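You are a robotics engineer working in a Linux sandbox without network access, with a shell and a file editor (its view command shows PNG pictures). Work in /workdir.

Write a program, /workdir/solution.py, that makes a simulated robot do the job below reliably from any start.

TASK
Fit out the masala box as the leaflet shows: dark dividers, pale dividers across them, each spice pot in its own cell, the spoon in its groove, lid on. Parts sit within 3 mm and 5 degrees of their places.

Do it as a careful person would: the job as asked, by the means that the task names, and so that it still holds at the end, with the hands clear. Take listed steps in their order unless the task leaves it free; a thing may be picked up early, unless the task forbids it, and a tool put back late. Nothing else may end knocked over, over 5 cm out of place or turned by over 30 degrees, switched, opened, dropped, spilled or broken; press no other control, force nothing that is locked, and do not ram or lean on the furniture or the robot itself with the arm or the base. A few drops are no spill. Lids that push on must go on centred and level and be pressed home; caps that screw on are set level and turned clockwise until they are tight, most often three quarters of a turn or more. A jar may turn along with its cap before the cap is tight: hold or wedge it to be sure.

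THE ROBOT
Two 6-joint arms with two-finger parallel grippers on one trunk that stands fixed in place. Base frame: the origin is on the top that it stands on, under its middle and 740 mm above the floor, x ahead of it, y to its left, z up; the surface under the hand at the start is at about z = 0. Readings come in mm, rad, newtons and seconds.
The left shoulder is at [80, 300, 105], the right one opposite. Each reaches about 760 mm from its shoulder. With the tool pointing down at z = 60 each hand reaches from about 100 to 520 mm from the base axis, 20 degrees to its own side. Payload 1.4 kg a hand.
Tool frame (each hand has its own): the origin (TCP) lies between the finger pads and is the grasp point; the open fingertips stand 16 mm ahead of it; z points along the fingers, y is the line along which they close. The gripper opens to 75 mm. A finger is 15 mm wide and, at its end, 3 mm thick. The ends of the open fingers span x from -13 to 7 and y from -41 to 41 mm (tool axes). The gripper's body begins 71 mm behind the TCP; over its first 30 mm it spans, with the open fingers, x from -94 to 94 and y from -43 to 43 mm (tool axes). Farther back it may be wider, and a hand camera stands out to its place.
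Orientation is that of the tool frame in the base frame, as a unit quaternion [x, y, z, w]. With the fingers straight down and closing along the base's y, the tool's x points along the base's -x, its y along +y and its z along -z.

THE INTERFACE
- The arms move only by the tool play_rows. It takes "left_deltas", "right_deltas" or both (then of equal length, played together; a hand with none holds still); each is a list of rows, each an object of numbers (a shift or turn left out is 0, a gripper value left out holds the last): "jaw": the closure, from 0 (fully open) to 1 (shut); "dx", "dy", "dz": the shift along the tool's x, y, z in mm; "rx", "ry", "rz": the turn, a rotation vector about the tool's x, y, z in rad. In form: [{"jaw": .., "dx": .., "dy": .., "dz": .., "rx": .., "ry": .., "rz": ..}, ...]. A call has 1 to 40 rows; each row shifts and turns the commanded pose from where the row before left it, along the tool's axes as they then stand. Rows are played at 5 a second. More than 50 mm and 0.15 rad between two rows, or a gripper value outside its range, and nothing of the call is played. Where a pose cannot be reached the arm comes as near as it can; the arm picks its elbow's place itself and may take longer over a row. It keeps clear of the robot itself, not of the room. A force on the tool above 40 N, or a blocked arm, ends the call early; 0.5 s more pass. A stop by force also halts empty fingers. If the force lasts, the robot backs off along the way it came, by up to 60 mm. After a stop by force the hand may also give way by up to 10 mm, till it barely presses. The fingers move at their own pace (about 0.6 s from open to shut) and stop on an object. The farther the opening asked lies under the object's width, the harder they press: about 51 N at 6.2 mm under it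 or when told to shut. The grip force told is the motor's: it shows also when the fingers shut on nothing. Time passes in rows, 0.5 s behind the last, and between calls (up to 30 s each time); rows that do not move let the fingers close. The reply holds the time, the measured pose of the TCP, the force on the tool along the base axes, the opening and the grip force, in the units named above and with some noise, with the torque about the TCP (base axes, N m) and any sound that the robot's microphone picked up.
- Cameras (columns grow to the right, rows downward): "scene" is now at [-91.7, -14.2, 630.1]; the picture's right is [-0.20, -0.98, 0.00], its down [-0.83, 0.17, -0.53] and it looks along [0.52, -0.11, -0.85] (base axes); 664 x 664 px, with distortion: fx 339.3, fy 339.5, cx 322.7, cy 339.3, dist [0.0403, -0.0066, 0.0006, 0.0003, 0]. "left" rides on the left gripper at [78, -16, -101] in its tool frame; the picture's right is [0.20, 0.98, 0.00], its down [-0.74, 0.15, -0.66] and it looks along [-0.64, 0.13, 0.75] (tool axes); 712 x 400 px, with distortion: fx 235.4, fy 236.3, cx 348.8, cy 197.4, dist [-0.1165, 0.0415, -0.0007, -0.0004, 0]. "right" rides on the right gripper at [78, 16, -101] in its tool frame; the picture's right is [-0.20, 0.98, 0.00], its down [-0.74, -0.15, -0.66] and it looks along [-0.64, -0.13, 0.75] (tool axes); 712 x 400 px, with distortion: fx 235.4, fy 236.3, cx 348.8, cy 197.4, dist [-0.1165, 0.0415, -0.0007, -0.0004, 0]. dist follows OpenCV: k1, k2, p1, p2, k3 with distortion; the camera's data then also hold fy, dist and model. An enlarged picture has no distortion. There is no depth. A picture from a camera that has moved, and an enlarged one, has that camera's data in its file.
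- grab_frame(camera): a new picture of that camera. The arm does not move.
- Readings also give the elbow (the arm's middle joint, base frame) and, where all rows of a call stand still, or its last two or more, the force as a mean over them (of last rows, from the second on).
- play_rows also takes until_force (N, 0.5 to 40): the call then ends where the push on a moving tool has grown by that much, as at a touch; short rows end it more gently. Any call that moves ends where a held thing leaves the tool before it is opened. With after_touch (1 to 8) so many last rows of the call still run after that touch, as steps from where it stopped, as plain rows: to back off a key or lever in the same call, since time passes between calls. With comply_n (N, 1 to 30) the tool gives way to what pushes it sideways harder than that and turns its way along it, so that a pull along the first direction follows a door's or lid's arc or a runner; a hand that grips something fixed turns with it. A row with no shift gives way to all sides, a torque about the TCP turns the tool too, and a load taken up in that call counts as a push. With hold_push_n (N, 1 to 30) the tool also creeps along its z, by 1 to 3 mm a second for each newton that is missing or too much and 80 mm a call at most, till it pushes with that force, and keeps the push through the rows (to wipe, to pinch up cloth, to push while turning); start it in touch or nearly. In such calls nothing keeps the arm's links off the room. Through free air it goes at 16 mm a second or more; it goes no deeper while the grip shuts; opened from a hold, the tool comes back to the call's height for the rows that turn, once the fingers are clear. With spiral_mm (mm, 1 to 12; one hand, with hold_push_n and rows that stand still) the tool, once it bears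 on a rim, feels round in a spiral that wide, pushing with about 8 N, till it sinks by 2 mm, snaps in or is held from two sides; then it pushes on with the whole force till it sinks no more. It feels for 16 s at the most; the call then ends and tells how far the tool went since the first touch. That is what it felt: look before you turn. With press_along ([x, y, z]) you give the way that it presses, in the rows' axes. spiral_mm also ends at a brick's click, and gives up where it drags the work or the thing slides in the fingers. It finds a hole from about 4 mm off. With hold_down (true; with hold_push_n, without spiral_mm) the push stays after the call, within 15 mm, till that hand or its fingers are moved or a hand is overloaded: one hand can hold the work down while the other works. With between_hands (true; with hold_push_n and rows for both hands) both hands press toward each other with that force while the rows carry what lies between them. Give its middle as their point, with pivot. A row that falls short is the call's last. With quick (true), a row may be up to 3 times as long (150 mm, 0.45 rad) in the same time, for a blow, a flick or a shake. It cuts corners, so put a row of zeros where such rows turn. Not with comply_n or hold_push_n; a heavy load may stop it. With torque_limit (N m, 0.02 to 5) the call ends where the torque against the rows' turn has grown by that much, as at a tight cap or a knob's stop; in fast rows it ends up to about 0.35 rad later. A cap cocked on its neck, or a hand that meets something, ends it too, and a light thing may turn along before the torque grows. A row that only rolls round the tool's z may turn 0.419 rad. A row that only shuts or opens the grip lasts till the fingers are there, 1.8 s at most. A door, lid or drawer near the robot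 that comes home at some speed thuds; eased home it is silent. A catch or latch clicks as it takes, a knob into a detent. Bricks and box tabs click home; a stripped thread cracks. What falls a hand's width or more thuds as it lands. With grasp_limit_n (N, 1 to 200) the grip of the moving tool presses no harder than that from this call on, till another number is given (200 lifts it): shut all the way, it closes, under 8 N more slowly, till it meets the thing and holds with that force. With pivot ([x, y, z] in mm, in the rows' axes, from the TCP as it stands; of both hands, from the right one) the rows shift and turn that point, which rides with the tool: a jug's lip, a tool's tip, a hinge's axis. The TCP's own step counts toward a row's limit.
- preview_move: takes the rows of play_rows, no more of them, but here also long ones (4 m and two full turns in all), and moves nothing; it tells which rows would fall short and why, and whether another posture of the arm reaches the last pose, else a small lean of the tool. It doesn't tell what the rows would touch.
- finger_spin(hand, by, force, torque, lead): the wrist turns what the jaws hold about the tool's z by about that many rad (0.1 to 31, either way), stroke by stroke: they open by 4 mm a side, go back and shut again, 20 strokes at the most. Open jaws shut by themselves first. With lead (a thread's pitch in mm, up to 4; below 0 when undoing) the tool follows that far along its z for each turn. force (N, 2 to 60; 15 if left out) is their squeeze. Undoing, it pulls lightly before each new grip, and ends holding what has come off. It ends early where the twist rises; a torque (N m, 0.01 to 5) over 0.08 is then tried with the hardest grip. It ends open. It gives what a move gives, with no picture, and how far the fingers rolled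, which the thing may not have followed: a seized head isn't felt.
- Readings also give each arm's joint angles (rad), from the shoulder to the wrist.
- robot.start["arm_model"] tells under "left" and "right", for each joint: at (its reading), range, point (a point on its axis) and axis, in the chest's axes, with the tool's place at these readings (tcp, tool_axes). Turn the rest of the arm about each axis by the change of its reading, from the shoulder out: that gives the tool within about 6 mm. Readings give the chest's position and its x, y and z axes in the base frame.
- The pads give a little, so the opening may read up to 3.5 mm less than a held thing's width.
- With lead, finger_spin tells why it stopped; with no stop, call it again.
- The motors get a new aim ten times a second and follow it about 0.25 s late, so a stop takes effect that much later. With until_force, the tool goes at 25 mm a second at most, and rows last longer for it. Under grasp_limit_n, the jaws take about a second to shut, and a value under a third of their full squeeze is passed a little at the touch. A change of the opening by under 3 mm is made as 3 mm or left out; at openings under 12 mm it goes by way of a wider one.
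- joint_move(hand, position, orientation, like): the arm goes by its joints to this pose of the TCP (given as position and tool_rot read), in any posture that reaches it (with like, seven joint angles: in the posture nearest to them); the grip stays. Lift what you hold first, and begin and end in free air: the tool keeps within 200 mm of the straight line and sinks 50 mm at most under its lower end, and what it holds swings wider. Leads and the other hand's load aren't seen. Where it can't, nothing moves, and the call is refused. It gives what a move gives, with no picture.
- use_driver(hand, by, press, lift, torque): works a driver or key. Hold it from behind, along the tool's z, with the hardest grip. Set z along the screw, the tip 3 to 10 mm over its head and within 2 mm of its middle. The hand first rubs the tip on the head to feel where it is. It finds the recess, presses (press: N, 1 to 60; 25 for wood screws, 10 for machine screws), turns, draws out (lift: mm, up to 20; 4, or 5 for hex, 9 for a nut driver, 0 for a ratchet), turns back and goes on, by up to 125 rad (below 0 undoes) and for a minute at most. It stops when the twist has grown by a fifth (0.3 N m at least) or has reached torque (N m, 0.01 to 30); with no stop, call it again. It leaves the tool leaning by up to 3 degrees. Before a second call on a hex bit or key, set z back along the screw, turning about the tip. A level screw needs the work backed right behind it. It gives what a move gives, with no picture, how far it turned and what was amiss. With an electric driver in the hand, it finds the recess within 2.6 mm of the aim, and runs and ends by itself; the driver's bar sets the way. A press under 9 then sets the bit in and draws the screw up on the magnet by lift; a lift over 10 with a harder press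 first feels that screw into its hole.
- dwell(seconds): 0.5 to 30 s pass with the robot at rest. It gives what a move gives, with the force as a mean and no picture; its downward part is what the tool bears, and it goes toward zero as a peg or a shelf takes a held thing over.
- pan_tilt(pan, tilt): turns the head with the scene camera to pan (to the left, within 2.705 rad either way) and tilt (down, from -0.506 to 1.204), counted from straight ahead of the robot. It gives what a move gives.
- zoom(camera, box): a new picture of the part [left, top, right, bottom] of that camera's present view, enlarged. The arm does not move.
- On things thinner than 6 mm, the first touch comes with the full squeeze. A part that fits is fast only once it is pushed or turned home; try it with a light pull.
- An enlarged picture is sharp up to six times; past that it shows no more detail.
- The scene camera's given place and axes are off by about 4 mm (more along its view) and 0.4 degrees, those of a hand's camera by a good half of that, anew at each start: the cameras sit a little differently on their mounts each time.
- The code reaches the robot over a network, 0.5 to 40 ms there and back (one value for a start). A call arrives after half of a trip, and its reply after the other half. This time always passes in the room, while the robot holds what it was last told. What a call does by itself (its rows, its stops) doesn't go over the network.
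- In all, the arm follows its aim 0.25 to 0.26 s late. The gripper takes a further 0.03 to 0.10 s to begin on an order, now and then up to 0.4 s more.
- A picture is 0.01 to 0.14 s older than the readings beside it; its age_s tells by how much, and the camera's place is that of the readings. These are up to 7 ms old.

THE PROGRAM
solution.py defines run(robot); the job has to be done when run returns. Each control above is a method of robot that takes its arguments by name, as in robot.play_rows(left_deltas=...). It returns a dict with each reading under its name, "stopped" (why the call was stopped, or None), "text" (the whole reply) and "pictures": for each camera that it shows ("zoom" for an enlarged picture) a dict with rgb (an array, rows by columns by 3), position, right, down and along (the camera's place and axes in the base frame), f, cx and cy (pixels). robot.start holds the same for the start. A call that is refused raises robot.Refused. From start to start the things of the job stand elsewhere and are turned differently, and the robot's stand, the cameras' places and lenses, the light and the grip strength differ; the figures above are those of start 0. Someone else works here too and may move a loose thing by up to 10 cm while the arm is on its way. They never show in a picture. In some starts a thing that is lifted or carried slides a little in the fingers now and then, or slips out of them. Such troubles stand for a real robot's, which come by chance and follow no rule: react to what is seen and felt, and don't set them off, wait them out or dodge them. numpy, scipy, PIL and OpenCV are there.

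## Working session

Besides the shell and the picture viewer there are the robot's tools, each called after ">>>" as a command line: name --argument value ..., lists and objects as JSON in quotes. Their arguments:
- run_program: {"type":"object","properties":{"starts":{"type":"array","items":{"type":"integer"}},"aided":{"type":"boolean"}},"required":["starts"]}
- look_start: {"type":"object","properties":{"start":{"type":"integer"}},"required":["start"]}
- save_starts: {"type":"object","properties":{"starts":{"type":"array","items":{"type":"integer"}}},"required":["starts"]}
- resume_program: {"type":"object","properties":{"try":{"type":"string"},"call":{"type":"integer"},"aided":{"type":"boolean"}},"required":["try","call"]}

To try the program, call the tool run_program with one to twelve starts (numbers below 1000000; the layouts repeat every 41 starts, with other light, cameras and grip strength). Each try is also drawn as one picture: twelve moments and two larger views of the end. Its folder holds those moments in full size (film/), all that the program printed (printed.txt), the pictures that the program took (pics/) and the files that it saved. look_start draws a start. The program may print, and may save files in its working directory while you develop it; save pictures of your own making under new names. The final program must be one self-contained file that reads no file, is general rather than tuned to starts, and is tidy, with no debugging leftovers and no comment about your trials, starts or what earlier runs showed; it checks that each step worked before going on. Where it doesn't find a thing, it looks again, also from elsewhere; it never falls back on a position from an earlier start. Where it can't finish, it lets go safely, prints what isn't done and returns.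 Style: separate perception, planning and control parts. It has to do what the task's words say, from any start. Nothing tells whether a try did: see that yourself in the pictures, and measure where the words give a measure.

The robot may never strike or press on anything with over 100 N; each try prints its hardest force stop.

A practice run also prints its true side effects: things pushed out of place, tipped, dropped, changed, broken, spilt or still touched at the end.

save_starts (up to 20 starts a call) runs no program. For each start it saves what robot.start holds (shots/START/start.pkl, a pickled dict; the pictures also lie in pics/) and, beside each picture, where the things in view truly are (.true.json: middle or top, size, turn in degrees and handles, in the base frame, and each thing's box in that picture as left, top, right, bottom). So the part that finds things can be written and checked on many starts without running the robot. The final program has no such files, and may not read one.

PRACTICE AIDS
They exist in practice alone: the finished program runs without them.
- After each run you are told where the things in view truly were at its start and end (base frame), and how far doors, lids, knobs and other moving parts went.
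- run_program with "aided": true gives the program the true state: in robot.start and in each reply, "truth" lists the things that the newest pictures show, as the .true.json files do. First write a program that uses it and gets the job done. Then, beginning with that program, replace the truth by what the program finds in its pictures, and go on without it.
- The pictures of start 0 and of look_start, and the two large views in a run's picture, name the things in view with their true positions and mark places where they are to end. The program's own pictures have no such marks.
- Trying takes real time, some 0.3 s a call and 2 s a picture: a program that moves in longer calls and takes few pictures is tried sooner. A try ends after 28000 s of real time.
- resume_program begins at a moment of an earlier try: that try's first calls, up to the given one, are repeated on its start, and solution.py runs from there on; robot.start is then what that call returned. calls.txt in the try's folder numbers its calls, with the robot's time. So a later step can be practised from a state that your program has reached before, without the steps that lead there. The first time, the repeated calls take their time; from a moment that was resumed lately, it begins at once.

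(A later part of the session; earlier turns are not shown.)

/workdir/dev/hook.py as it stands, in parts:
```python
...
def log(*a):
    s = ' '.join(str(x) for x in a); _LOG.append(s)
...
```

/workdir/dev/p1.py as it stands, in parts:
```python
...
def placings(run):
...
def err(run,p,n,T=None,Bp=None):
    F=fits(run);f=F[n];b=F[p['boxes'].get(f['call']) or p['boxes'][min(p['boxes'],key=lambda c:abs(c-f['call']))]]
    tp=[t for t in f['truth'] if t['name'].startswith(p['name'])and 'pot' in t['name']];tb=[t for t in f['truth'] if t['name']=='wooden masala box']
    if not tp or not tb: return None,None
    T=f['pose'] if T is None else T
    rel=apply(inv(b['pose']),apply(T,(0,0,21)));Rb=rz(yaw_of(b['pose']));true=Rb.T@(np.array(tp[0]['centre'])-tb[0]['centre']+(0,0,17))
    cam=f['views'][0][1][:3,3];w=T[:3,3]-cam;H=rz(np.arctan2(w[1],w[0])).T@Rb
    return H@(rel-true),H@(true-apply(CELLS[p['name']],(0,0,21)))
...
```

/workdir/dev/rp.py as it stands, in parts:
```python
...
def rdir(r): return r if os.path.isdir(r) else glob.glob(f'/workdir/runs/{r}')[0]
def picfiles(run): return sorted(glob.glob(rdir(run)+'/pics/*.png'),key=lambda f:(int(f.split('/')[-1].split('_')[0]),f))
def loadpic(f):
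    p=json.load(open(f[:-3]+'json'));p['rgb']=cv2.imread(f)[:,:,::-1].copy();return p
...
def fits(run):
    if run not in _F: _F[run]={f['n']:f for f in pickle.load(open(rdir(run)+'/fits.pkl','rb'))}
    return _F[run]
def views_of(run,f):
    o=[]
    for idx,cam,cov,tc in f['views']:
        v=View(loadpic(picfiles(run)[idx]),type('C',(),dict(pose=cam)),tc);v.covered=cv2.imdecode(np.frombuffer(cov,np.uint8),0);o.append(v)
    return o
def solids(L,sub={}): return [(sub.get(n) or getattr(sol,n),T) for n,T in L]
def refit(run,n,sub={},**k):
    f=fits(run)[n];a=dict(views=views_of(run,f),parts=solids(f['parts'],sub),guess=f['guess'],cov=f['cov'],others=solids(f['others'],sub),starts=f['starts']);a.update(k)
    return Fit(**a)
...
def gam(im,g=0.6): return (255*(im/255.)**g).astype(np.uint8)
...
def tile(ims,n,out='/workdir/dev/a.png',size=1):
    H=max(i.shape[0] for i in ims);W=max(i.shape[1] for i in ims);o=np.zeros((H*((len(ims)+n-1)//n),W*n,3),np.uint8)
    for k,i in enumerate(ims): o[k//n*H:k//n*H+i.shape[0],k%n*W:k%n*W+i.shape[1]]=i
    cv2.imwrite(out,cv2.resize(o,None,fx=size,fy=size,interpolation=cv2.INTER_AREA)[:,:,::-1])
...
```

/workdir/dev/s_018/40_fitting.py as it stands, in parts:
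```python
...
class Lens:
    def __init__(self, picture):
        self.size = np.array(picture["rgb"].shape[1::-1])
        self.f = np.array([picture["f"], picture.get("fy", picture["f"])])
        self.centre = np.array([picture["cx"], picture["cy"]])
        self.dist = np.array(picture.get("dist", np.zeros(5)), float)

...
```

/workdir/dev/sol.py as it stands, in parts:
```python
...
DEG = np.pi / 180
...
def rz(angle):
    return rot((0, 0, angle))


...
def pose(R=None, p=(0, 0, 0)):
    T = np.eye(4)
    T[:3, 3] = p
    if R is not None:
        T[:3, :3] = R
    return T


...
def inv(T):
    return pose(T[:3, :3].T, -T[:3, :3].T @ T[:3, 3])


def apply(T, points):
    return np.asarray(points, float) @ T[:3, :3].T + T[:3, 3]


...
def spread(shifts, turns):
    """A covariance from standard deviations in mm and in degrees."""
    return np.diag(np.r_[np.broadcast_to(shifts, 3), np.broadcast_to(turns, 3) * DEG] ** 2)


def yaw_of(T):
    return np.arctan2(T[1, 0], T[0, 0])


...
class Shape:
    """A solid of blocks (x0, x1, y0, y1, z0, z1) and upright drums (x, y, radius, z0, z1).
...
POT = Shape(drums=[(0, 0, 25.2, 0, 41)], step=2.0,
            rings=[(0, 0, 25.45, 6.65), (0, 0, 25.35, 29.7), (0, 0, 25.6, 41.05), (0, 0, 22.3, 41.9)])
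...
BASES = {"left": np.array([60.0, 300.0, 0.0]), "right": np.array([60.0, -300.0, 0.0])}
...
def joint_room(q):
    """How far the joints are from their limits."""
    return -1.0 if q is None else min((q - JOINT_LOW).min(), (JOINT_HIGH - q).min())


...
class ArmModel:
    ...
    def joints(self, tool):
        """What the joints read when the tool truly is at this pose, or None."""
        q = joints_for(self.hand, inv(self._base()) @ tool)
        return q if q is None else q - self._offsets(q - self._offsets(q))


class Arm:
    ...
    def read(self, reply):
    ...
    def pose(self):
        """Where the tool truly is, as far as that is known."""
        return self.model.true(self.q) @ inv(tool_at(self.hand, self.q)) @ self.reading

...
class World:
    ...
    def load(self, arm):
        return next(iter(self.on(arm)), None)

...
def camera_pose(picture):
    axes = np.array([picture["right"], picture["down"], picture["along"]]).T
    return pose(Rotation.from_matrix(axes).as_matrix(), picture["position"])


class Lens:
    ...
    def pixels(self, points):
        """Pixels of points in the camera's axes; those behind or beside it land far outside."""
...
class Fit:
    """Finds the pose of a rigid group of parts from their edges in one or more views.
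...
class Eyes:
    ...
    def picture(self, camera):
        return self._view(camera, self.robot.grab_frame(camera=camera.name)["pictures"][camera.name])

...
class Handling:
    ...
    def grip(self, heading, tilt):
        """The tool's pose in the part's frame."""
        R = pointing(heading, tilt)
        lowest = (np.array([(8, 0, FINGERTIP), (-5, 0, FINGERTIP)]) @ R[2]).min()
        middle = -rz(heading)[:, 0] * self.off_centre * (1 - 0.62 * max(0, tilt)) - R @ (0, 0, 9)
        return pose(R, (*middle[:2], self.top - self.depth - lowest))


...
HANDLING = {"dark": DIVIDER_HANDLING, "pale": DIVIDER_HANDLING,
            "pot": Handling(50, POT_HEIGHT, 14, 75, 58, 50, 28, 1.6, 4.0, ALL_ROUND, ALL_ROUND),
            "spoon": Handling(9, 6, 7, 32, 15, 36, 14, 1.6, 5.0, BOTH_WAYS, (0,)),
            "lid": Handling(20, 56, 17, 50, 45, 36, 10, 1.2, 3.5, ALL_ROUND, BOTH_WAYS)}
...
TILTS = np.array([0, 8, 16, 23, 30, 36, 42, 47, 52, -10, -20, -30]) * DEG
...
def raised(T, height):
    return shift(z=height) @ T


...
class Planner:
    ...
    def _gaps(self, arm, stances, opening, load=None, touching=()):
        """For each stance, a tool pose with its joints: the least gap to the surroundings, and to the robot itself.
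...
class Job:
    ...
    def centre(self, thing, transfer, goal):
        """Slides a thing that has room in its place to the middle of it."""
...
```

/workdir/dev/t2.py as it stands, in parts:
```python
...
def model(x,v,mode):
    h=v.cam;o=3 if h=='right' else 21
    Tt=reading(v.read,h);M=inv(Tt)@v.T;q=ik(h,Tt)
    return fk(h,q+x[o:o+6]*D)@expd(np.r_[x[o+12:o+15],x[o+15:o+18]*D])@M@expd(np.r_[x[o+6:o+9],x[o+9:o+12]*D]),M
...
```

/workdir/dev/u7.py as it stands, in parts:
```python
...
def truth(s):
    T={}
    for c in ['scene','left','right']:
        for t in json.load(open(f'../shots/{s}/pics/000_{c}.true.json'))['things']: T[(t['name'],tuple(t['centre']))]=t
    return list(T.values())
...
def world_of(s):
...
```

View /workdir/shots/12/pics/000_scene.png

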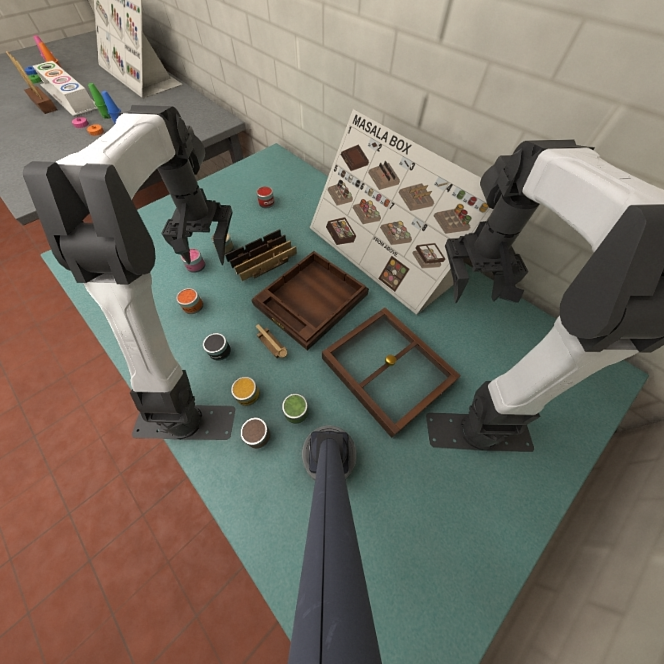

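```bash
cd /workdir/dev; cat > u12.py <<'E'
from u7 import *
np.set_printoptions(precision=2,suppress=True,linewidth=200)
W,arms,E=world_of(12);P=Planner(W,arms);a=arms['left'];how=HANDLING['pot']
for t in W.things:
    if t.base is None and t.known: print(t.name,t.pose[:2,3].round(),end='; ')
print()
for c in('red','white'):
    th=W.pots[c]
    for t in TILTS[4:9]:
        o=[]
        for h in (-30,-15,0,15,30):
            T=th.pose@how.grip(h*DEG,t);st=[(X,a.model.joints(X)) for X in (T,raised(T,48))]
            r=min(joint_room(q) for _,q in st)
            o.append(f'{h}: room {r:.2f}'+(f" gap {np.array(P._gaps(a,st,75,touching=(th,None))).min(1)}" if r>-1 else ''))
        print(c,round(t/DEG),' | '.join(o))
D=[]
for s in range(40):
    for t in truth(s):
        if 'pot' in t['name']: D.append((min(np.hypot(*(np.array(t['centre'][:2])-b[:2])) for b in BASES.values()).round(),s))
print(sorted(D)[-12:],sorted(D)[:8])
E
python3 u12.py | sed 's/np.float64//g'
```

```text
leaflet [528. -76.]; box [383.  56.]; lid [ 190. -127.]; divider rack [522. 200.]; spoon rest [249. 143.]; yellow pot [121. 179.]; red pot [764. 219.]; green pot [87. 71.]; black pot [225. 262.]; white pot [726. 430.]; brown pot [ 36. 145.]; orange pot [352. 356.]; pink pot [489. 382.]; beige pot [560. 316.]; 
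red 30 -30: room -1.00 | -15: room -1.00 | 0: room -1.00 | 15: room -1.00 | 30: room -1.00
red 36 -30: room -1.00 | -15: room -1.00 | 0: room -1.00 | 15: room -1.00 | 30: room -1.00
red 42 -30: room -1.00 | -15: room -1.00 | 0: room -1.00 | 15: room -1.00 | 30: room -1.00
red 47 -30: room -1.00 | -15: room -1.00 | 0: room -1.00 | 15: room -1.00 | 30: room -1.00
red 52 -30: room -1.00 | -15: room -1.00 | 0: room -1.00 | 15: room -1.00 | 30: room -1.00
white 30 -30: room -1.00 | -15: room -1.00 | 0: room -1.00 | 15: room -1.00 | 30: room -1.00
white 36 -30: room -1.00 | -15: room -1.00 | 0: room -1.00 | 15: room -1.00 | 30: room -1.00
white 42 -30: room -1.00 | -15: room -1.00 | 0: room -1.00 | 15: room -1.00 | 30: room -1.00
white 47 -30: room -1.00 | -15: room -1.00 | 0: room -1.00 | 15: room -1.00 | 30: room -1.00
white 52 -30: room -1.00 | -15: room -1.00 | 0: room -1.00 | 15: room -1.00 | 30: room -1.00
[((558.0), 20), ((561.0), 2), ((564.0), 10), ((564.0), 15), ((569.0), 33), ((574.0), 0), ((580.0), 11), ((580.0), 25), ((601.0), 29), ((605.0), 34), ((679.0), 12), ((709.0), 12)] [((102.0), 27), ((106.0), 9), ((107.0), 17), ((110.0), 2), ((112.0), 28), ((114.0), 17), ((115.0), 10), ((115.0), 20)]
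```

```bash
cd /workdir/dev; cat rp.py | head -50; grep -n "grab_frame\|>> " ../runs/021_start16/log.txt | sed -n '/#359/,+22p' | cut -c1-100; ls ../runs/021_start16/pics | sed -n '1,6p'; grep END ../runs/021_start16/log.txt | grep green
```

```text
# offline helpers: pictures of a run, replay, refit
import pickle,glob,json,sys,os
sys.path.insert(0,'/workdir/dev')
import sol
from sol import *
np.set_printoptions(precision=1,suppress=True,linewidth=190)
def rdir(r): return r if os.path.isdir(r) else glob.glob(f'/workdir/runs/{r}')[0]
def picfiles(run): return sorted(glob.glob(rdir(run)+'/pics/*.png'),key=lambda f:(int(f.split('/')[-1].split('_')[0]),f))
def loadpic(f):
    p=json.load(open(f[:-3]+'json'));p['rgb']=cv2.imread(f)[:,:,::-1].copy();return p
class Replay:
    class Refused(Exception): pass
    def __init__(s,run,start=None):
        s.rec=pickle.load(open(rdir(run)+'/rec.pkl','rb'));s.files=picfiles(run);s.k=0;s.p=3
        s.start=pickle.load(open(start or rdir(run)+'/start.pkl','rb'))
        s.start['pictures']={c:loadpic(f) for c,f in zip(('left','right','scene'),s.files)}
    def __getattr__(s,name):
        def call(**k):
            n,nm,kk,r=s.rec[s.k];s.k+=1
            assert nm==name,(n,nm,name)
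            r=dict(r)
            if name in('zoom','grab_frame'):
                r['pictures']={'zoom' if name=='zoom' else k['camera']:loadpic(s.files[s.p])};s.p+=1
            return r
        return call
_F={}
def fits(run):
    if run not in _F: _F[run]={f['n']:f for f in pickle.load(open(rdir(run)+'/fits.pkl','rb'))}
    return _F[run]
def views_of(run,f):
    o=[]
    for idx,cam,cov,tc in f['views']:
        v=View(loadpic(picfiles(run)[idx]),type('C',(),dict(pose=cam)),tc);v.covered=cv2.imdecode(np.frombuffer(cov,np.uint8),0);o.append(v)
    return o
def solids(L,sub={}): return [(sub.get(n) or getattr(sol,n),T) for n,T in L]
def refit(run,n,sub={},**k):
    f=fits(run)[n];a=dict(views=views_of(run,f),parts=solids(f['parts'],sub),guess=f['guess'],cov=f['cov'],others=solids(f['others'],sub),starts=f['starts']);a.update(k)
    return Fit(**a)
def stored(run,n):
    f=fits(run)[n];o=Fit.__new__(Fit);o.views=views_of(run,f);o.parts=solids(f['parts']);o.others=solids(f['others']);o.pose=f['pose'];o.random=np.random.default_rng(0);o.score=f['score'];return o
def gam(im,g=0.6): return (255*(im/255.)**g).astype(np.uint8)
def draw(fit,k=0,sc=1,crop=None,label=''):
    v=fit.views[k];im=gam(np.clip(np.exp(v.logs)-8,0,255));im[v.covered>0]=im[v.covered>0]*0.7
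    im=cv2.resize(im,None,fx=sc,fy=sc,interpolation=cv2.INTER_CUBIC);P=(fit._edges(v,2500)[1]+.5)*sc-.5
    for p in P: cv2.circle(im,tuple((p*16).astype(int)),8,(0,255,0),-1,cv2.LINE_AA,4)
    if crop and len(P):
        c=np.clip((P.min(0)+P.max(0))/2-np.array(crop)/2,0,np.maximum(np.array(im.shape[1::-1])-crop,0)).astype(int);im=im[c[1]:c[1]+crop[1],c[0]:c[0]+crop[0]].copy()
    cv2.putText(im,f'{label} {fit.score:.2f}',(5,18),0,0.55,(255,255,255),2)
    return im
def tile(ims,n,out='/workdir/dev/a.png',size=1):
753:#359 t=0.0 grab_frame ['scene']
786:>> park 
787:#376 t=0.0 grab_frame ['scene']
801:#384 t=0.0 grab_frame ['scene']
815:#392 t=0.0 grab_frame ['scene']
831:#402 t=0.0 grab_frame ['right']
849:#414 t=0.0 grab_frame ['left']
865:#424 t=0.0 grab_frame ['left']
881:#434 t=0.0 grab_frame ['left']
897:#444 t=0.0 grab_frame ['left']
913:#454 t=0.0 grab_frame ['left']
929:#464 t=0.0 grab_frame ['left']
947:#476 t=0.0 grab_frame ['right']
963:#486 t=0.0 grab_frame ['right']
979:#496 t=0.0 grab_frame ['right']
995:#506 t=0.0 grab_frame ['right']
1011:#516 t=0.0 grab_frame ['right']
1027:#526 t=0.0 grab_frame ['right']
1041:>> bring black pot 
1042:>> choose black pot 
1045:>> take black pot [right tilt 30 cost 4.4]
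1057:>> set_down black pot [right tilt 30 cost 4.4]
1061:>> insert black pot [right tilt 30 cost 4.4]
000_left.json
000_left.png
000_right.json
000_right.png
000_scene.json
000_scene.png
END green cardamom pot [246.0, -480.0, 25.0] 171.0 90
```

```bash
cd /workdir/dev; cat > a1.py <<'E'
from rp import *
run='021_start16';rec=pickle.load(open(rdir(run)+'/rec.pkl','rb'));fs=picfiles(run);k=3;ims=[]
for n,nm,kk,r in rec:
    if nm in('zoom','grab_frame'):
        if n in(359,402,392):
            p=loadpic(fs[k]);L=Lens(p);px=L.pixels(apply(inv(camera_pose(p)),np.array([[246,-480,25.]])))[0];print(n,px)
            c=np.clip(px.astype(int),50,L.size-50);ims.append(cv2.resize(p['rgb'][c[1]-50:c[1]+50,c[0]-50:c[0]+50],(400,400),interpolation=cv2.INTER_CUBIC))
        if n==348: ims.append(loadpic(fs[k])['rgb'][:,156:556].copy())
        k+=1
tile([gam(i,0.8) for i in ims],4)
E
python3 a1.py
```

```text
359 [482. 292.]
392 [384.8 257.2]
402 [325.6  88.8]
```

View /workdir/dev/a.png

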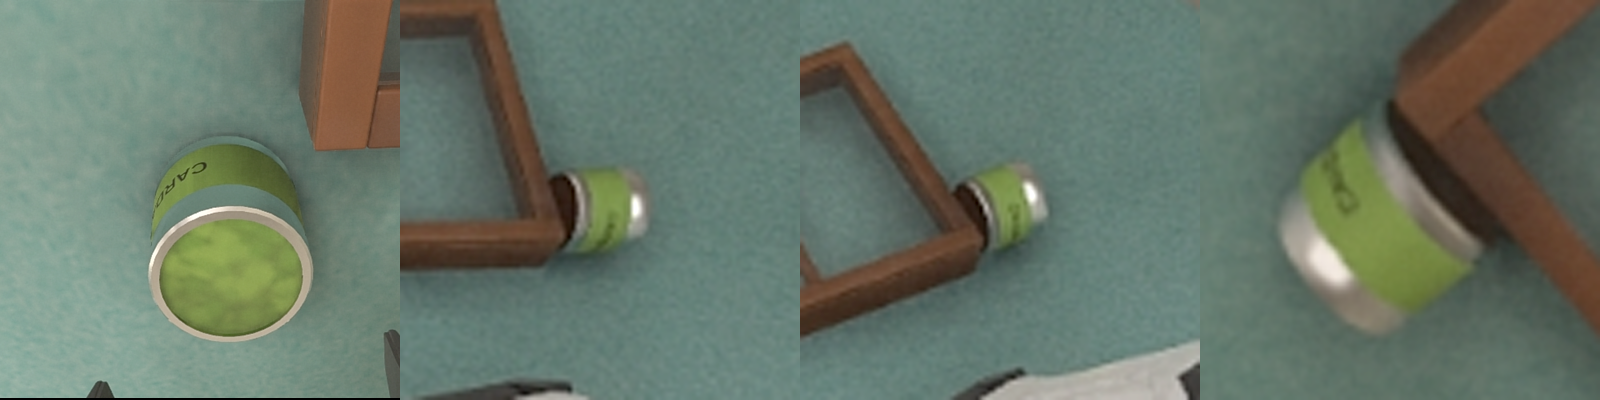

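```bash
cd /workdir/runs; for d in 01[5-9]_* 02*; do [ -f $d/log.txt ] || continue; awk -v d=$d '/^>> take /{nm=$3" "$4} /play_rows.*jaw=\[1.0\]/{split($2,a,"=");t0=a[2]} /held thing left/&&/^#/{split($2,a,"="); match($0,/p=\[[^]]*\]/); p=substr($0,RSTART,RLENGTH); getline nx; print d, nm, "dt="a[2]-t0, $5, p, substr(nx,1,90)}' $d/log.txt; done; ls -d 01[5-9]_* 02* | wc -l;  grep -h "TRUTH" 018*/log.txt 021*/log.txt | cut -c1-120 | head -30
```

```text
016_start1 white pot dt=2.2 n=5 p=[301.7 319.9  87.9] !! TROUBLE the white pot slipped out of the fingers
016_start1 orange pot dt=2.1 n=5 p=[226.2 462.9  89.4] !! TROUBLE the orange pot slipped out of the fingers
016_start3 lid [right dt=4.4 n=22 p=[ 444.6 -384.8  144. ]    HELD lid moved [ 50.5 -37.3  75.5] tilt 0 z 28.0
016_start8 white pot dt=2.3 n=5 p=[403.6 388.3  95.4] !! TROUBLE the white pot slipped out of the fingers
018_start11 green pot dt=2.2 n=6 p=[ 177.8 -542.4   90.1] !! TROUBLE the load slipped out of the right hand
018_start13 white pot dt=2 n=5 p=[155.  191.6 108.1] !! TROUBLE the load slipped out of the right hand
018_start15 lid [left dt=2.3 n=5 p=[ 432.1 -107.9  120.6] !! TROUBLE the load slipped out of the left hand
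018_start6 red pot dt=2 n=6 p=[161.1 231.8  85. ] !! TROUBLE the load slipped out of the left hand
020_start11 white pot dt=1.8 n=5 p=[130.5 -42.8  85.7]    HELD white pot moved [-3.6 18.9 36.8] tilt 0 z 21.0
021_start16 yellow pot dt=2.2 n=5 p=[ 184.5 -288.9   89. ] !! TROUBLE the load slipped out of the right hand
021_start16 green pot dt=3.6 n=32 p=[ 265.9 -463.3  112.8]    HELD green pot moved [ 10.6 -27.8  60.9] tilt 90 z 25.0
021_start20 brown pot dt=2 n=6 p=[ 101.2 -154.7   96.5] !! TROUBLE the load slipped out of the left hand
021_start26 yellow pot dt=1.7 n=5 p=[ 232.5 -187.9  100.8] !! TROUBLE the load slipped out of the left hand
54
   TRUTH black mustard pot [183.0, 47.0, 21.0] -> [245.0, 30.0, 21.0] yaw 99.0->100.0 tilt 0
   TRUTH yellow turmeric pot [181.0, 75.0, 21.0] -> [135.0, 28.0, 21.0] yaw 22.0->22.0 tilt 0
   TRUTH yellow turmeric pot [135.0, 28.0, 21.0] -> [129.0, 21.0, 21.0] yaw 22.0->23.0 tilt 0
   TRUTH yellow turmeric pot [129.0, 21.0, 21.0] -> [115.0, 7.0, 21.0] yaw 23.0->23.0 tilt 0
   TRUTH glazed masala box lid [491.0, -528.0, 28.0] -> [539.0, -556.0, 28.0] yaw -101.0->-102.0 tilt 0
   TRUTH brown cumin pot [94.0, 69.0, 21.0] -> [75.0, 114.0, 21.0] yaw 149.0->149.0 tilt 0
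   TRUTH glazed masala box lid [413.0, -342.0, 28.0] -> [343.0, -356.0, 28.0] yaw 170.0->170.0 tilt 0
   TRUTH glazed masala box lid [351.0, -517.0, 28.0] -> [328.0, -610.0, 28.0] yaw 2.0->2.0 tilt 0
   TRUTH white salt pot [315.0, 437.0, 21.0] -> [229.0, 388.0, 21.0] yaw -100.0->-101.0 tilt 0
```

```bash
cd /workdir/runs; for s in 17 20 22 24 27; do echo == $s; sed -n '/checkpoint call [0-9]* spoon/,/checkpoint call [0-9]* lid/p' 021_start$s/log.txt | grep "line\|sink\|centre\|inspect \|review \|SLID\|TROUBLE\|>> take\|HELD" | grep -v ">> inspect\|>> review" | cut -c1-130 | sed 's/  */ /g' | head -32; done
```

```text
== 17
>> take spoon [left tilt 0 cost 4.2]
 line [-0.4 1. 49.4 0.3 1.1 -0.7] beside 1.7
 SLID [-1.7 -0.2 2. 0.9 1.6 0.3]
 line [-2.8 0.6 43.1 0.6 2.5 0.3] beside 2.9
 line [ 1.1 0.3 45.4 1.2 0.1 0.4] beside 1.2
 line [-0.4 -0.4 23.8 0.5 -0.2 0.2] beside 0.6
 sink to 7: over 8.2 limit 12 off [-0.1 1.8 7.1 -0.5 -1.1 -0.3] F [-0.2 -0.1 2. ]
 sink to -3: over 3.9 limit 5.0 off [-0.4 1.8 3.6 0.3 -0.3 -0.1] F [ 0.3 -1.2 4.7]
 centre [-0.4 1.8 3.6 0.3 -0.3 -0.1]
 centre [ 1.3 1.8 3.6 0.3 -0.2 0. ]
 centre [-0. 1.2 3.5 0.5 -0.2 -0.1]
 inspect spoon [ 1.9 1.6 0.2 0.1 -0.2 -0.2]
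>> take spoon [right tilt 16 cost 8.5]
 line [-0.8 2. 47.8 -0.3 -0.1 -0. ] beside 2.0
 line [-0.7 0.5 21.4 0.3 -0. -0.1] beside 0.7
 sink to 7: over 7.7 limit 12 off [-1.4 -0.8 7.5 0.3 0.2 -0. ] F [ 1. -0.2 1.6]
 sink to -3: over 1.2 limit 5.0 off [-0.3 -0.5 1.2 -0.1 -0. 0.1] F [1.2 1.7 6.2]
 centre [-0.3 -0.5 1.2 -0.1 -0. 0.1]
 inspect spoon [-0. -0.6 0.2 0.1 -0.1 0.1]
 review spoon [ 0.5 0.1 -0. -0. 0. 0.1]
== 20
>> take spoon [left tilt 0 cost 3.2]
 SLID [-2.5 -0.3 2.4 1. 0.5 0.1]
 line [-3.3 -5.5 51.5 0.7 2.1 0.7] beside 6.1
 line [ 1.1 2.9 44.7 1.5 0.1 -0.2] beside 3.0
 line [-1.8 0.8 21.6 0.1 0.1 0.1] beside 1.8
 line [-1.1 1.3 18.6 0. 0.1 0.1] beside 1.4
 sink to 7: over 7.4 limit 12 off [ 0.3 0.9 6.5 -0.3 -0.9 0. ] F [-0.1 0.3 0.3]
 sink to -3: over 4.3 limit 5.0 off [ 0.2 0.4 4.2 0. -0.1 0. ] F [ 3.2 -2.3 6.7]
 centre [ 0.2 0.4 4.2 0. -0.1 0. ]
 inspect spoon [ 3. 0.7 0.1 0.1 -0.2 -0.1]
>> take spoon [right tilt 8 cost 6.1]
 line [ 2.1 -3.3 44.5 -0.7 -1. 0. ] beside 3.4
 line [-2. -0.1 18.7 -0.1 -0.1 0.1] beside 2.0
 line [ 0.2 -0.5 16.7 -0.2 -0.3 0.1] beside 0.6
 sink to 7: over 9.3 limit 12 off [ 0.3 0.9 9.1 0.3 0.2 -0.3] F [1.8 2.4 1.4]
 sink to -3: over 1.4 limit 5.0 off [ 0.8 1. 1.1 0.5 0.2 -0. ] F [0.7 1.3 1.8]
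 centre [ 0.8 1. 1.1 0.5 0.2 -0. ]
 centre [0.8 1. 1.3 0.5 0.3 0. ]
 inspect spoon [ 0.4 1. 0.1 0.1 -0. 0.1]
 review spoon [ 0.3 0.5 0. -0.1 -0. -0.1]
== 22
>> take spoon [right tilt 0 cost 3.3]
 line [ 1.6 1.7 50.2 -0.2 -0.1 0.1] beside 1.8
 line [ 2. 1.1 42.4 -0.2 -0.1 -0.1] beside 2.0
 line [ 1.2 -0.3 20.2 -0.2 -0.2 -0.1] beside 1.2
 sink to 7: over 7.6 limit 12 off [-1.8 -0.2 7.5 0.5 -0. -0. ] F [0.5 0. 1.3]
 sink to -3: over 2.0 limit 5.0 off [-1.4 -0.6 1.9 0.2 -0.1 -0.1] F [0.1 1.7 5.1]
 centre [-1.4 -0.6 1.9 0.2 -0.1 -0.1]
 centre [-1.4 -0.7 2. 0.2 -0. 0. ]
 centre [-1.4 -0.6 1.9 0.1 0.1 -0. ]
 SLID [0.2 0. 1.3 2.1 0.4 0.1]
 inspect spoon [ 2.2 1.5 1.5 2.2 0.3 -0.1]
>> take spoon [right tilt 0 cost 6.2]
 line [ 4. 2.4 47.7 -0.1 -0.2 0.2] beside 4.0
 line [ 1.9 2.3 20.6 -0.1 -0.2 0.1] beside 2.4
 line [ 0.1 -0. 19.6 -0.3 -0.4 0.1] beside 0.2
 sink to 7: over 7.7 limit 12 off [-0.4 -0.7 7.5 0.3 0.1 -0.3] F [-2.5 -1.8 0.9]
 sink to -3: over 1.9 limit 5.0 off [-1.1 -0.5 1.7 0.5 0.1 -0.1] F [2.8 1.2 4. ]
 centre [-1.1 -0.5 1.7 0.5 0.1 -0.1]
 SLID [0.2 0.1 1. 2.5 0.1 0. ]
 inspect spoon [-0.7 -0.8 1.3 2.6 0. -0.2]
 review spoon [-0. -0.3 -0. -0.1 0. 0.2]
== 24
>> take spoon [right tilt 0 cost 3.6]
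 line [-4.3 -2.2 49.3 0.2 0.2 0.1] beside 4.3
 line [ 0. 1.5 43.9 -0.2 0.1 -0. ] beside 1.5
 line [ 2.1 0.3 18.2 -0.4 -0.3 -0. ] beside 2.1
 line [ 0.9 -0. 17.9 -0.1 -0.2 -0.1] beside 0.9
 sink to 7: over 10.1 limit 12 off [-1.5 -0.3 9.8 0.4 0.2 -0. ] F [-0.7 -0.4 0.7]
 sink to -3: over 2.0 limit 5.0 off [-1.5 0.7 1.8 0.1 0.2 0.4] F [0.6 1.2 4.9]
 centre [-1.5 0.7 1.8 0.1 0.2 0.4]
 centre [-1.4 0.6 1.9 0.4 0.6 0.5]
 centre [-0.9 0.1 2.1 0.3 0.6 0.5]
 SLID [ 0.3 0.5 -0.9 3.6 -1.7 -0.1]
 inspect spoon [-0.8 0.6 -0.8 3.7 -1.8 0.3]
>> take spoon [left tilt 8 cost 5.8]
 SLID [-1.1 -0.1 0.8 0.8 1.8 0.3]
 line [-0.5 -1.4 49.9 1. 3.8 0.4] beside 1.8
 line [-1.8 1.1 37.4 0.9 1.6 0. ] beside 1.8
 line [ 0.4 -0.1 44. -0.2 -0.3 -0.2] beside 0.5
 line [ 0.5 -0.4 24.5 -0.1 -0.6 0.1] beside 0.5
 line [-0.2 -0.3 19.5 -0.1 -0.1 0.1] beside 0.4
 sink to 7: over 10.1 limit 12 off [ 0.2 0.3 8.9 -0. -1.2 0. ] F [0.2 0.4 1.2]
 sink to -3: over 2.5 limit 5.0 off [-0.6 1.4 2. -0.2 -0.5 -0.1] F [0.7 0.6 4.4]
 centre [-0.6 1.4 2. -0.2 -0.5 -0.1]
 centre [-1.2 1.2 2.9 -0.1 0.1 0.1]
 centre [-1.2 1.2 2.3 0.3 0.7 0.3]
 HELD spoon moved [ 2.4 1.7 -0.7] tilt 0 z 24.0
 SLID [-2. 0.2 0.9 4.3 -2.8 -0.3]
 inspect spoon [ 1.4 1.6 0.9 4.5 -2.7 -0.1]
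>> take spoon [left tilt 16 cost 6.4]
 line [ 0.8 -0.6 47.2 -0.3 1.6 -0.7] beside 1.3
 SLID [ 0.6 -0.1 0.8 0.8 1.5 0.3]
 line [-1. 0.9 16.8 0.1 2. 0.3] beside 1.2
 line [-1. -0.8 18.4 0.1 0.4 0.4] beside 1.2
== 27
>> take spoon [left tilt 0 cost 3.7]
 SLID [-2.1 -0.1 1.2 0.8 1.3 0.2]
 line [-3. -2.5 49.4 0.5 2.2 -0.1] beside 3.0
 line [ 0.2 0.4 42.3 1.1 0.9 0.6] beside 1.0
 line [ 0.3 0.5 21.4 0.1 -0.3 0.3] beside 0.8
 sink to 7: over 8.2 limit 12 off [ 0.3 0.2 7.4 -0.3 -0.8 -0.3] F [ 0.2 -1. 1.5]
 SLID [ 2. 0.1 -0.7 0.1 -0.7 -0.1]
 sink to -3: over 4.2 limit 5.0 off [ 1.2 0.7 3.3 0.1 -0.9 0.1] F [ 1.6 -2. 5.1]
 centre [ 1.2 0.7 3.3 0.1 -0.9 0.1]
 centre [ 1.2 0.7 3.3 0.6 -0.8 0.1]
 centre [ 1. 0.7 3.4 1. -0.7 0.1]
 SLID [-0. 0.2 0.8 3.8 -1. -0.1]
 inspect spoon [ 1.3 1. 0.9 3.9 -1.1 -0.4]
>> take spoon [right tilt 8 cost 6.1]
 line [-0.9 -2.8 40.8 -1.6 -0.4 0.6] beside 3.4
 line [-0.7 -0.4 20.4 -0.5 0.5 0. ] beside 0.7
 sink to 7: over 10.4 limit 12 off [ 0.8 1.6 10.1 0.4 0.3 -0.4] F [0.7 1. 0.8]
 sink to -3: over 1.3 limit 5.0 off [ 0.6 0.8 1.1 0.4 -0.2 -0.1] F [ 0.9 -0.1 2.2]
 centre [ 0.6 0.8 1.1 0.4 -0.2 -0.1]
 inspect spoon [ 0.2 0.8 0.1 0. -0.1 -0.2]
 review spoon [ 0.3 0.5 0. -0.1 0. -0. ]
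```

```bash
cd /workdir/dev; cat > a2.py <<'E'
from rp import *
np.set_printoptions(precision=2,suppress=True)
res={}
for run in ['021_start18','021_start19','021_start23']:
    rec=pickle.load(open(rdir(run)+'/rec.pkl','rb'));fs=picfiles(run);k=3;last=None;cnt={}
    for n,nm,kk,r in rec:
        if nm=='grab_frame': last=(n,kk['camera'],fs[k])
        if nm=='zoom' and last and n==last[0]+1 and kk['camera']==last[1] and cnt.setdefault(last[1],0)<8:
            cnt[last[1]]+=1
            w,z=loadpic(last[2]),loadpic(fs[k]);Lw,Lz=Lens(w),Lens(z);b=kk['box']
            S=4;xs,ys=np.meshgrid(np.arange(b[0]+8,b[2]-8,1/S),np.arange(b[1]+8,b[3]-8,1/S));P=np.c_[xs.ravel(),ys.ravel()]
            rays=Lw.rays(P)@camera_pose(w)[:3,:3].T@camera_pose(z)[:3,:3]
            pz=Lz.pixels(rays*100).reshape(*xs.shape,2).astype(np.float32)
            A=cv2.remap(cv2.cvtColor(z['rgb'],cv2.COLOR_RGB2GRAY).astype(np.float32),pz[...,0],pz[...,1],cv2.INTER_LINEAR,borderMode=cv2.BORDER_REPLICATE)
            B=cv2.remap(cv2.cvtColor(w['rgb'],cv2.COLOR_RGB2GRAY).astype(np.float32),xs.astype(np.float32),ys.astype(np.float32),cv2.INTER_CUBIC)
            A=cv2.GaussianBlur(A,(0,0),S*1.1);B=cv2.GaussianBlur(B,(0,0),S*0.7)
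            M=np.eye(2,3,dtype=np.float32)
            try: cc,M=cv2.findTransformECC(B,A,M,cv2.MOTION_TRANSLATION,(3,60,1e-5),None,1)
            except Exception as e: continue
            res.setdefault((run,last[1]),[]).append(np.r_[M[:,2]/S,cc,Lz.f[0]/Lw.f[0]])
            if cnt[last[1]]==1 and run.endswith('18'): print(last[1],b,{a:z[a] for a in z if a in('f','fy','cx','cy','dist')},z['rgb'].shape,np.array(z['along'])-w['along'])
        if nm in('zoom','grab_frame'): k+=1
for k,v in res.items(): print(k,len(v),np.mean(v,0),np.std(v,0))
E
python3 a2.py
```

```text
left [209, 134, 473, 282] {'f': 604.3, 'cx': 377.8, 'cy': 169.6} (398, 712, 3) [0. 0. 0.]
right [222, 135, 484, 282] {'f': 609.5, 'cx': 343.5, 'cy': 167.8} (398, 712, 3) [0. 0. 0.]
scene [254, 256, 365, 367] {'f': 1510.3, 'cx': 410.6, 'cy': 497.6} (664, 664, 3) [0. 0. 0.]
('021_start18', 'left') 8 [0.44 0.48 0.99 1.94] [0.05 0.15 0.   0.24]
('021_start18', 'right') 1 [0.48 0.42 1.   2.59] [0. 0. 0. 0.]
('021_start18', 'scene') 2 [0.32 0.34 0.99 5.51] [0.01 0.   0.   0.49]
('021_start19', 'left') 8 [0.57 0.56 0.99 2.96] [0.06 0.04 0.   0.15]
('021_start19', 'right') 8 [0.04 0.7  1.   2.05] [0.2  0.08 0.   0.2 ]
('021_start19', 'scene') 3 [0.32 0.27 0.99 3.78] [0.02 0.01 0.01 1.22]
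('021_start23', 'left') 8 [0.7  0.67 0.99 2.  ] [0.11 0.15 0.   0.21]
('021_start23', 'right') 8 [0.56 0.56 0.99 2.19] [0.09 0.14 0.   0.31]
('021_start23', 'scene') 2 [0.33 0.2  0.99 5.15] [0.07 0.03 0.   0.09]
```

```bash
cd /workdir/dev; cat > a3.py <<'E'
from rp import *
import re
np.set_printoptions(precision=2,suppress=True)
# review fits against truth, in the camera-heading frame
R={}
for run in sorted(glob.glob(f'/workdir/runs/{sys.argv[1]}*')):
    F=fits(run);L=open(run+'/log.txt').read().split('\n');on=False
    for l in L:
        if l.startswith('>> '): 
            if l.startswith('>> review'): on=True;cur=[];box=None
            elif not l.startswith('>> park'): on=False
        elif on and l.startswith('   fit'):
            f=F[int(l.split()[0][3:])]
            if f['name'].startswith('BOX'): box=f
            else: cur.append(f)
        elif on and l.startswith('   review'):
            nm=l.split()[1]
            tb=[t for t in box['truth'] if t['name']=='wooden masala box']
            tp=[t for t in box['truth'] if (t['name'].startswith(nm+' ') and 'pot' in t['name']) or (nm=='spoon' and 'spoon' in t['name'] and 'rest' not in t['name']) or (nm=='lid' and 'lid' in t['name'])]
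            if tb and tp and len(cur)==2:
                Rb=rz(yaw_of(box['pose']));true=Rb.T@(np.array(tp[0]['centre'])-tb[0]['centre']+(0,0,17));h={'spoon':4,'lid':28}.get(nm,21)
                w=box['pose'][:3,3]-box['views'][0][1][:3,3];H=rz(np.arctan2(w[1],w[0])).T@Rb if nm not in('spoon','lid') else np.eye(3)
                R.setdefault(nm if nm in('spoon','lid') else 'pot',[]).append(np.r_[[H@(apply(inv(box['pose'])@f['pose'],(0,0,h))-true) for f in cur][0],[H@(apply(inv(box['pose'])@f['pose'],(0,0,h))-true) for f in cur][1],cur[0]['score'],cur[1]['score']])
            cur=[]
for k,v in R.items(): print(k,len(v),'narrow|wide|scores\n mean',np.mean(v,0),'\n sd  ',np.std(v,0),'\n max ',np.abs(v).max(0))
E
python3 a3.py 021
```

```text
pot 117 narrow|wide|scores
 mean [ 0.71  0.34 -0.07  2.21  0.37 -1.9   0.8   0.83] 
 sd   [0.63 0.57 0.69 0.91 0.61 1.27 0.05 0.05] 
 max  [1.98 1.6  2.39 4.46 1.82 5.56 0.9  0.91]
spoon 13 narrow|wide|scores
 mean [ 0.1   0.35  0.1   0.15 -0.11  0.99  0.56  0.61] 
 sd   [0.65 0.62 0.44 0.69 0.5  0.57 0.04 0.02] 
 max  [1.   1.2  1.33 1.17 1.28 1.79 0.63 0.65]
lid 11 narrow|wide|scores
 mean [-0.21  1.07  0.77 -0.16 -0.44  2.58  0.6   0.62] 
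 sd   [0.65 0.6  0.57 0.83 0.55 0.69 0.03 0.03] 
 max  [1.33 1.77 1.95 1.55 1.31 3.75 0.65 0.68]
```

```bash
cd /workdir/dev; cat > a2.py <<'E'
from rp import *
from multiprocessing import Pool
np.set_printoptions(precision=2,suppress=True)
def one(run):
    res={}
    rec=pickle.load(open(rdir(run)+'/rec.pkl','rb'));fs=picfiles(run);k=3;last=None;cnt={}
    for n,nm,kk,r in rec:
        if nm=='grab_frame': last=(n,kk['camera'],fs[k])
        if nm=='zoom' and last and n==last[0]+1 and kk['camera']==last[1]!='scene':
          cnt[last[1]]=cnt.get(last[1],-1)+1
          if cnt[last[1]]%4==0:
            w,z=loadpic(last[2]),loadpic(fs[k]);Lw,Lz=Lens(w),Lens(z);b=kk['box']
            S=2;xs,ys=np.meshgrid(np.arange(b[0]+8,b[2]-8,1/S),np.arange(b[1]+8,b[3]-8,1/S));P=np.c_[xs.ravel(),ys.ravel()]
            rays=Lw.rays(P);pz=Lz.pixels(rays*100).reshape(*xs.shape,2).astype(np.float32)
            A=cv2.remap(cv2.GaussianBlur(cv2.cvtColor(z['rgb'],cv2.COLOR_RGB2GRAY).astype(np.float32),(0,0),1),pz[...,0],pz[...,1],cv2.INTER_LINEAR,borderMode=cv2.BORDER_REPLICATE)
            B=cv2.remap(cv2.cvtColor(w['rgb'],cv2.COLOR_RGB2GRAY).astype(np.float32),xs.astype(np.float32),ys.astype(np.float32),cv2.INTER_CUBIC)
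            A=cv2.GaussianBlur(A,(0,0),S*1.1);B=cv2.GaussianBlur(B,(0,0),S*0.8)
            M=np.eye(2,3,dtype=np.float32)
            try: cc,M=cv2.findTransformECC(B,A,M,cv2.MOTION_AFFINE,(3,60,1e-5),None,1)
            except Exception as e: k+=1;continue
            c=np.array(B.shape[::-1])/2
            res.setdefault(last[1],[]).append(np.r_[(M@np.r_[c,1]-c)/S,100*(M[0,0]-1),100*(M[1,1]-1),Lw.f[0]/Lz.f[0],((b[0]+b[2])/2-Lw.centre[0])/100,((b[1]+b[3])/2-Lw.centre[1])/100])
        if nm in('zoom','grab_frame'): k+=1
    return res
with Pool(2) as p: R=p.map(one,[f'021_start{s}' for s in (17,18,19,20,22,23,24,25)])
X=[];Y=[]
for r in R:
    for h,v in r.items():
        v=np.array(v);print(h,len(v),'first',v[0,:4],'mean',v[1:,:4].mean(0),'sd',v[1:,:2].std(0));X.append(v[:,4:]-v[:,4:].mean(0));Y.append(v[:,:2]-v[:,:2].mean(0))
X,Y=np.vstack(X),np.vstack(Y);c=np.linalg.lstsq(X,Y,rcond=None)[0];print(c.T,Y.std(0),(Y-X@c).std(0),X.std(0))
E
OMP_NUM_THREADS=1 python3 a2.py
```

```text
left 21 first [ 0.54  0.56  0.04 -0.15] mean [0.49 0.52 0.05 0.15] sd [0.08 0.1 ]
right 7 first [ 0.57  0.32 -0.08 -0.84] mean [ 0.5   0.5   0.04 -0.11] sd [0.07 0.07]
left 27 first [ 0.52  0.76 -0.09 -0.17] mean [ 0.5   0.51 -0.    0.11] sd [0.08 0.07]
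right 1 first [ 0.51  0.46 -0.09  0.57] mean [nan nan nan nan] sd [nan nan]
left 3 first [ 0.51  0.33 -0.14 -0.58] mean [ 0.55  0.64 -0.02 -0.19] sd [0.03 0.06]
right 22 first [0.59 0.82 0.02 0.08] mean [0.5  0.47 0.05 0.14] sd [0.11 0.12]
left 23 first [ 0.51  0.48 -0.08  0.29] mean [0.52 0.54 0.02 0.15] sd [0.06 0.11]
right 6 first [ 0.49  0.55 -0.05 -0.24] mean [0.45 0.48 0.04 0.03] sd [0.03 0.05]
left 10 first [ 0.54  0.39 -0.05  0.15] mean [0.56 0.56 0.06 0.02] sd [0.08 0.11]
right 19 first [ 0.46  0.75 -0.03  0.2 ] mean [0.39 0.53 0.05 0.05] sd [0.1 0.1]
left 12 first [ 0.52  0.58 -0.03  0.37] mean [0.53 0.48 0.03 0.19] sd [0.08 0.09]
right 13 first [ 0.6   0.82 -0.02  0.89] mean [0.48 0.54 0.07 0.16] sd [0.13 0.06]
left 27 first [ 0.49  0.49  0.01 -0.14] mean [0.47 0.53 0.02 0.12] sd [0.1  0.12]
right 9 first [0.53 0.78 0.09 1.51] mean [0.48 0.49 0.01 0.05] sd [0.04 0.08]
left 33 first [ 0.5   0.44 -0.03  0.62] mean [ 0.49  0.48 -0.    0.21] sd [0.09 0.1 ]
right 1 first [ 0.5   0.55 -0.01  0.41] mean [nan nan nan nan] sd [nan nan]
[[-0.29 -0.12  0.01]
 [-0.82  0.01  0.  ]] [0.09 0.11] [0.08 0.08] [0.08 0.18 0.27]/workdir/dev/a2.py:29: RuntimeWarning: Mean of empty slice.
  v=np.array(v);print(h,len(v),'first',v[0,:4],'mean',v[1:,:4].mean(0),'sd',v[1:,:2].std(0));X.append(v[:,4:]-v[:,4:].mean(0));Y.append(v[:,:2]-v[:,:2].mean(0))
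numpy/_core/_methods.py:136: RuntimeWarning: invalid value encountered in divide
  ret = um.true_divide(
numpy/_core/_methods.py:222: RuntimeWarning: Degrees of freedom <= 0 for slice
  ret = _var(a, axis=axis, dtype=dtype, out=out, ddof=ddof,
numpy/_core/_methods.py:180: RuntimeWarning: invalid value encountered in divide
  arrmean = um.true_divide(arrmean, div, out=arrmean,
numpy/_core/_methods.py:211: RuntimeWarning: invalid value encountered in divide
  ret = um.true_divide(
```

```bash
cd /workdir/dev; cp -r s s_021; python3 - <<'E'
import re
p='s/40_fitting.py';t=open(p).read()
t=t.replace('''        self.centre = np.array([picture["cx"], picture["cy"]])
''','''        # A whole picture lies half a pixel off against the enlarged ones, which have no distortion.
        self.centre = np.array([picture["cx"], picture["cy"]]) - 0.5 * ("dist" in picture)
''');open(p,'w').write(t)
E
sh build.sh; cat > a4.py <<'E'
from p1 import *
from multiprocessing import Pool
def pot(dz=0,dr=0,band=0,inner=0): return Shape(drums=[(0, 0, 25.2+dr, 0, 41)], step=2.0,rings=[(0, 0, 25.45+dr, 6.65+band), (0, 0, 25.35+dr, 29.7+band), (0, 0, 25.6+dr, 41.05+dz), (0, 0, 22.3+inner, 41.9+dz)])
V={'base':pot(),'dz.5':pot(.5),'dr-.3':pot(0,-.3),'band.5':pot(0,0,.5),'both':pot(.4,0,.4)}
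def one(run):
    o=[];F=fits(run)
    for p in placings(run)[::2]:
        for key in ('held','insp'):
            n=p[key][-2];f=F[n];c=min(p['boxes'],key=lambda c:abs(c-f['call']));nb=p['boxes'][c]
            F[nb]['pose']=refit(run,nb,guess=F[nb]['pose']).pose
            r=[]
            for v in V.values():
                ft=refit(run,n,{'POT':v});e=err(run,p,n,ft.pose)[0]
                if e is None: break
                r.append(np.r_[e,ft.score])
            else: o.append((key,p['tilt'],np.array(r)))
    return o
if __name__=='__main__':
    with Pool(2) as P: R=sum(P.map(one,[rdir(f'021_start{s}') for s in (17,18,19,20,22,23,24,25,26,27)]),[])
    np.set_printoptions(precision=2)
    for key in('held','insp'):
      for lo,hi in((-40,4),(4,60)):
        E=np.array([r[2] for r in R if r[0]==key and lo<r[1]<=hi]);print(key,lo,hi,len(E))
        for i,k in enumerate(V): print(f'  {k:7}',E[:,i].mean(0),E[:,i,:3].std(0))
E
time OMP_NUM_THREADS=1 python3 a4.py
```

```text
held -40 4 20
  base    [ 0.21  0.37 -0.1   0.8 ] [0.52 0.64 0.43]
  dz.5    [ 0.47  0.34 -0.84  0.73] [0.62 0.63 0.45]
  dr-.3   [-0.29  0.42  0.46  0.58] [0.55 0.68 0.54]
  band.5  [-0.04  0.37  0.13  0.78] [0.52 0.64 0.45]
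  both    [ 0.2   0.37 -0.49  0.8 ] [0.52 0.64 0.43]
held 4 60 30
  base    [1.08 0.26 0.02 0.73] [0.62 0.77 0.32]
  dz.5    [ 1.68  0.26 -0.73  0.6 ] [0.84 0.76 0.39]
  dr-.3   [0.3  0.3  0.47 0.59] [0.67 0.8  0.38]
  band.5  [0.25 0.27 0.34 0.63] [0.6  0.79 0.46]
  both    [ 1.07  0.27 -0.36  0.73] [0.63 0.78 0.34]
insp -40 4 20
  base    [ 0.1   0.33 -0.41  0.74] [0.69 0.73 0.27]
  dz.5    [ 0.02  0.32 -0.72  0.67] [0.69 0.73 0.25]
  dr-.3   [-0.23  0.35  0.03  0.51] [0.65 0.8  0.17]
  band.5  [ 0.01  0.33 -0.33  0.73] [0.67 0.73 0.27]
  both    [ 0.02  0.33 -0.64  0.72] [0.69 0.73 0.27]
insp 4 60 30
  base    [ 0.9   0.35 -0.31  0.73] [0.65 0.74 0.26]
  dz.5    [ 0.69  0.35 -0.59  0.63] [0.66 0.73 0.2 ]
  dr-.3   [0.43 0.37 0.03 0.51] [0.65 0.75 0.2 ]
  band.5  [ 0.66  0.35 -0.16  0.68] [0.65 0.73 0.24]
  both    [ 0.74  0.35 -0.54  0.72] [0.65 0.73 0.24]
real	0m24.195s
user	0m38.217s
sys	0m1.379s
```

```bash
cd /workdir/dev; cat > a4.py <<'E'
from p1 import *
from multiprocessing import Pool
def one(run):
    o=[];F=fits(run)
    for p in placings(run):
        for key in ('held','insp'):
            n=p[key][-2];f=F[n];c=min(p['boxes'],key=lambda c:abs(c-f['call']));nb=p['boxes'][c];b=F[nb]
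            r=[];w=refit(run,nb,guess=b['pose']);P0=w.pose
            oth=solids(b['others'])+([(POT,f['pose'])] if key=='held' else [])
            zv=views_of(run,f);zv[0].camera=w.views[0].camera
            pp=w.views[0].camera@inv(f['views'][0][1])@f['pose']
            parts=[(a,T) for a,T in solids(b['parts']) if a is not POT];oth+=[(a,P0@T) for a,T in solids(b['parts']) if a is POT]
            z=Fit(zv,parts,P0,spread((1,1,.2),0.05),oth,40)
            z2=Fit(zv,parts[:1],P0,spread((1,1,.2),0.05),oth+[(a,P0@T) for a,T in parts[1:]],40)
            w2=Fit(w.views,parts,P0,b['cov'],oth,40)
            w3=Fit(w.views+zv,parts,P0,b['cov'],oth,40)
            for ft,pot in((w,f['pose']),(w,pp),(z,pp),(z2,pp),(w2,pp),(w3,pp)):
                b['pose']=ft.pose;e=err(run,p,n,pot)[0]
                if e is None: break
                r.append(np.r_[e,ft.score,ft.count/1000])
            else: o.append((key,p['tilt'],np.array(r),run))
            b['pose']=P0
    return o
if __name__=='__main__':
    with Pool(2) as P: R=sum(P.map(one,[rdir(f'021_start{s}') for s in (17,18,19,20,22,23,24,25,26,27)]),[])
    np.set_printoptions(precision=2)
    for key in('held','insp'):
      for lo,hi in((-40,4),(4,60)):
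        E=np.array([r[2] for r in R if r[0]==key and lo<r[1]<=hi]);print(key,lo,hi,len(E))
        for i,k in enumerate(['stored','samecam','zoom','zoom box','wide nopots','wide+zoom']): print(f'  {k:11}',E[:,i].mean(0),E[:,i,:3].std(0))
E
time OMP_NUM_THREADS=1 python3 a4.py
```

```text
held -40 4 27
  stored      [ 0.2   0.37 -0.05  0.63  1.38] [0.52 0.66 0.45]
  samecam     [ 0.2   0.37 -0.05  0.63  1.38] [0.52 0.66 0.45]
  zoom        [ 0.32  0.24 -0.29  0.61  0.35] [0.53 0.61 0.45]
  zoom box    [ 0.04  0.2  -0.03  0.67  0.13] [0.56 0.54 0.41]
  wide nopots [ 0.3   0.25 -0.19  0.7   1.04] [0.44 0.57 0.33]
  wide+zoom   [ 0.32  0.25 -0.29  0.66  1.39] [0.46 0.61 0.33]
held 4 60 65
  stored      [ 1.03  0.24 -0.08  0.63  1.37] [0.57 0.64 0.36]
  samecam     [ 1.03  0.24 -0.08  0.63  1.37] [0.57 0.64 0.36]
  zoom        [ 1.01  0.23 -0.1   0.66  0.41] [0.58 0.58 0.35]
  zoom box    [ 0.84  0.24 -0.05  0.71  0.13] [0.6  0.55 0.34]
  wide nopots [ 1.03  0.23 -0.06  0.7   0.97] [0.55 0.59 0.34]
  wide+zoom   [ 1.04  0.23 -0.12  0.68  1.38] [0.55 0.58 0.35]
insp -40 4 27
  stored      [ 0.16  0.4  -0.38  0.61  1.5 ] [0.63 0.77 0.28]
  samecam     [ 0.16  0.4  -0.38  0.61  1.5 ] [0.63 0.77 0.28]
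  zoom        [ 0.2   0.24 -0.69  0.58  0.51] [0.62 0.7  0.37]
  zoom box    [-0.03  0.22 -0.38  0.67  0.18] [0.62 0.6  0.22]
  wide nopots [ 0.25  0.26 -0.68  0.69  1.32] [0.61 0.64 0.23]
  wide+zoom   [ 0.27  0.28 -0.82  0.65  1.83] [0.61 0.67 0.3 ]
insp 4 60 65
  stored      [ 0.87  0.3  -0.32  0.62  1.44] [0.58 0.62 0.25]
  samecam     [ 0.88  0.3  -0.32  0.62  1.44] [0.58 0.62 0.24]
  zoom        [ 0.87  0.25 -0.41  0.64  0.57] [0.58 0.56 0.3 ]
  zoom box    [ 0.66  0.27 -0.31  0.7   0.18] [0.61 0.55 0.23]
  wide nopots [ 0.94  0.24 -0.46  0.7   1.06] [0.58 0.54 0.23]
  wide+zoom   [ 0.93  0.23 -0.5   0.67  1.63] [0.61 0.56 0.27]
real	0m57.530s
user	1m34.878s
sys	0m0.657s
```

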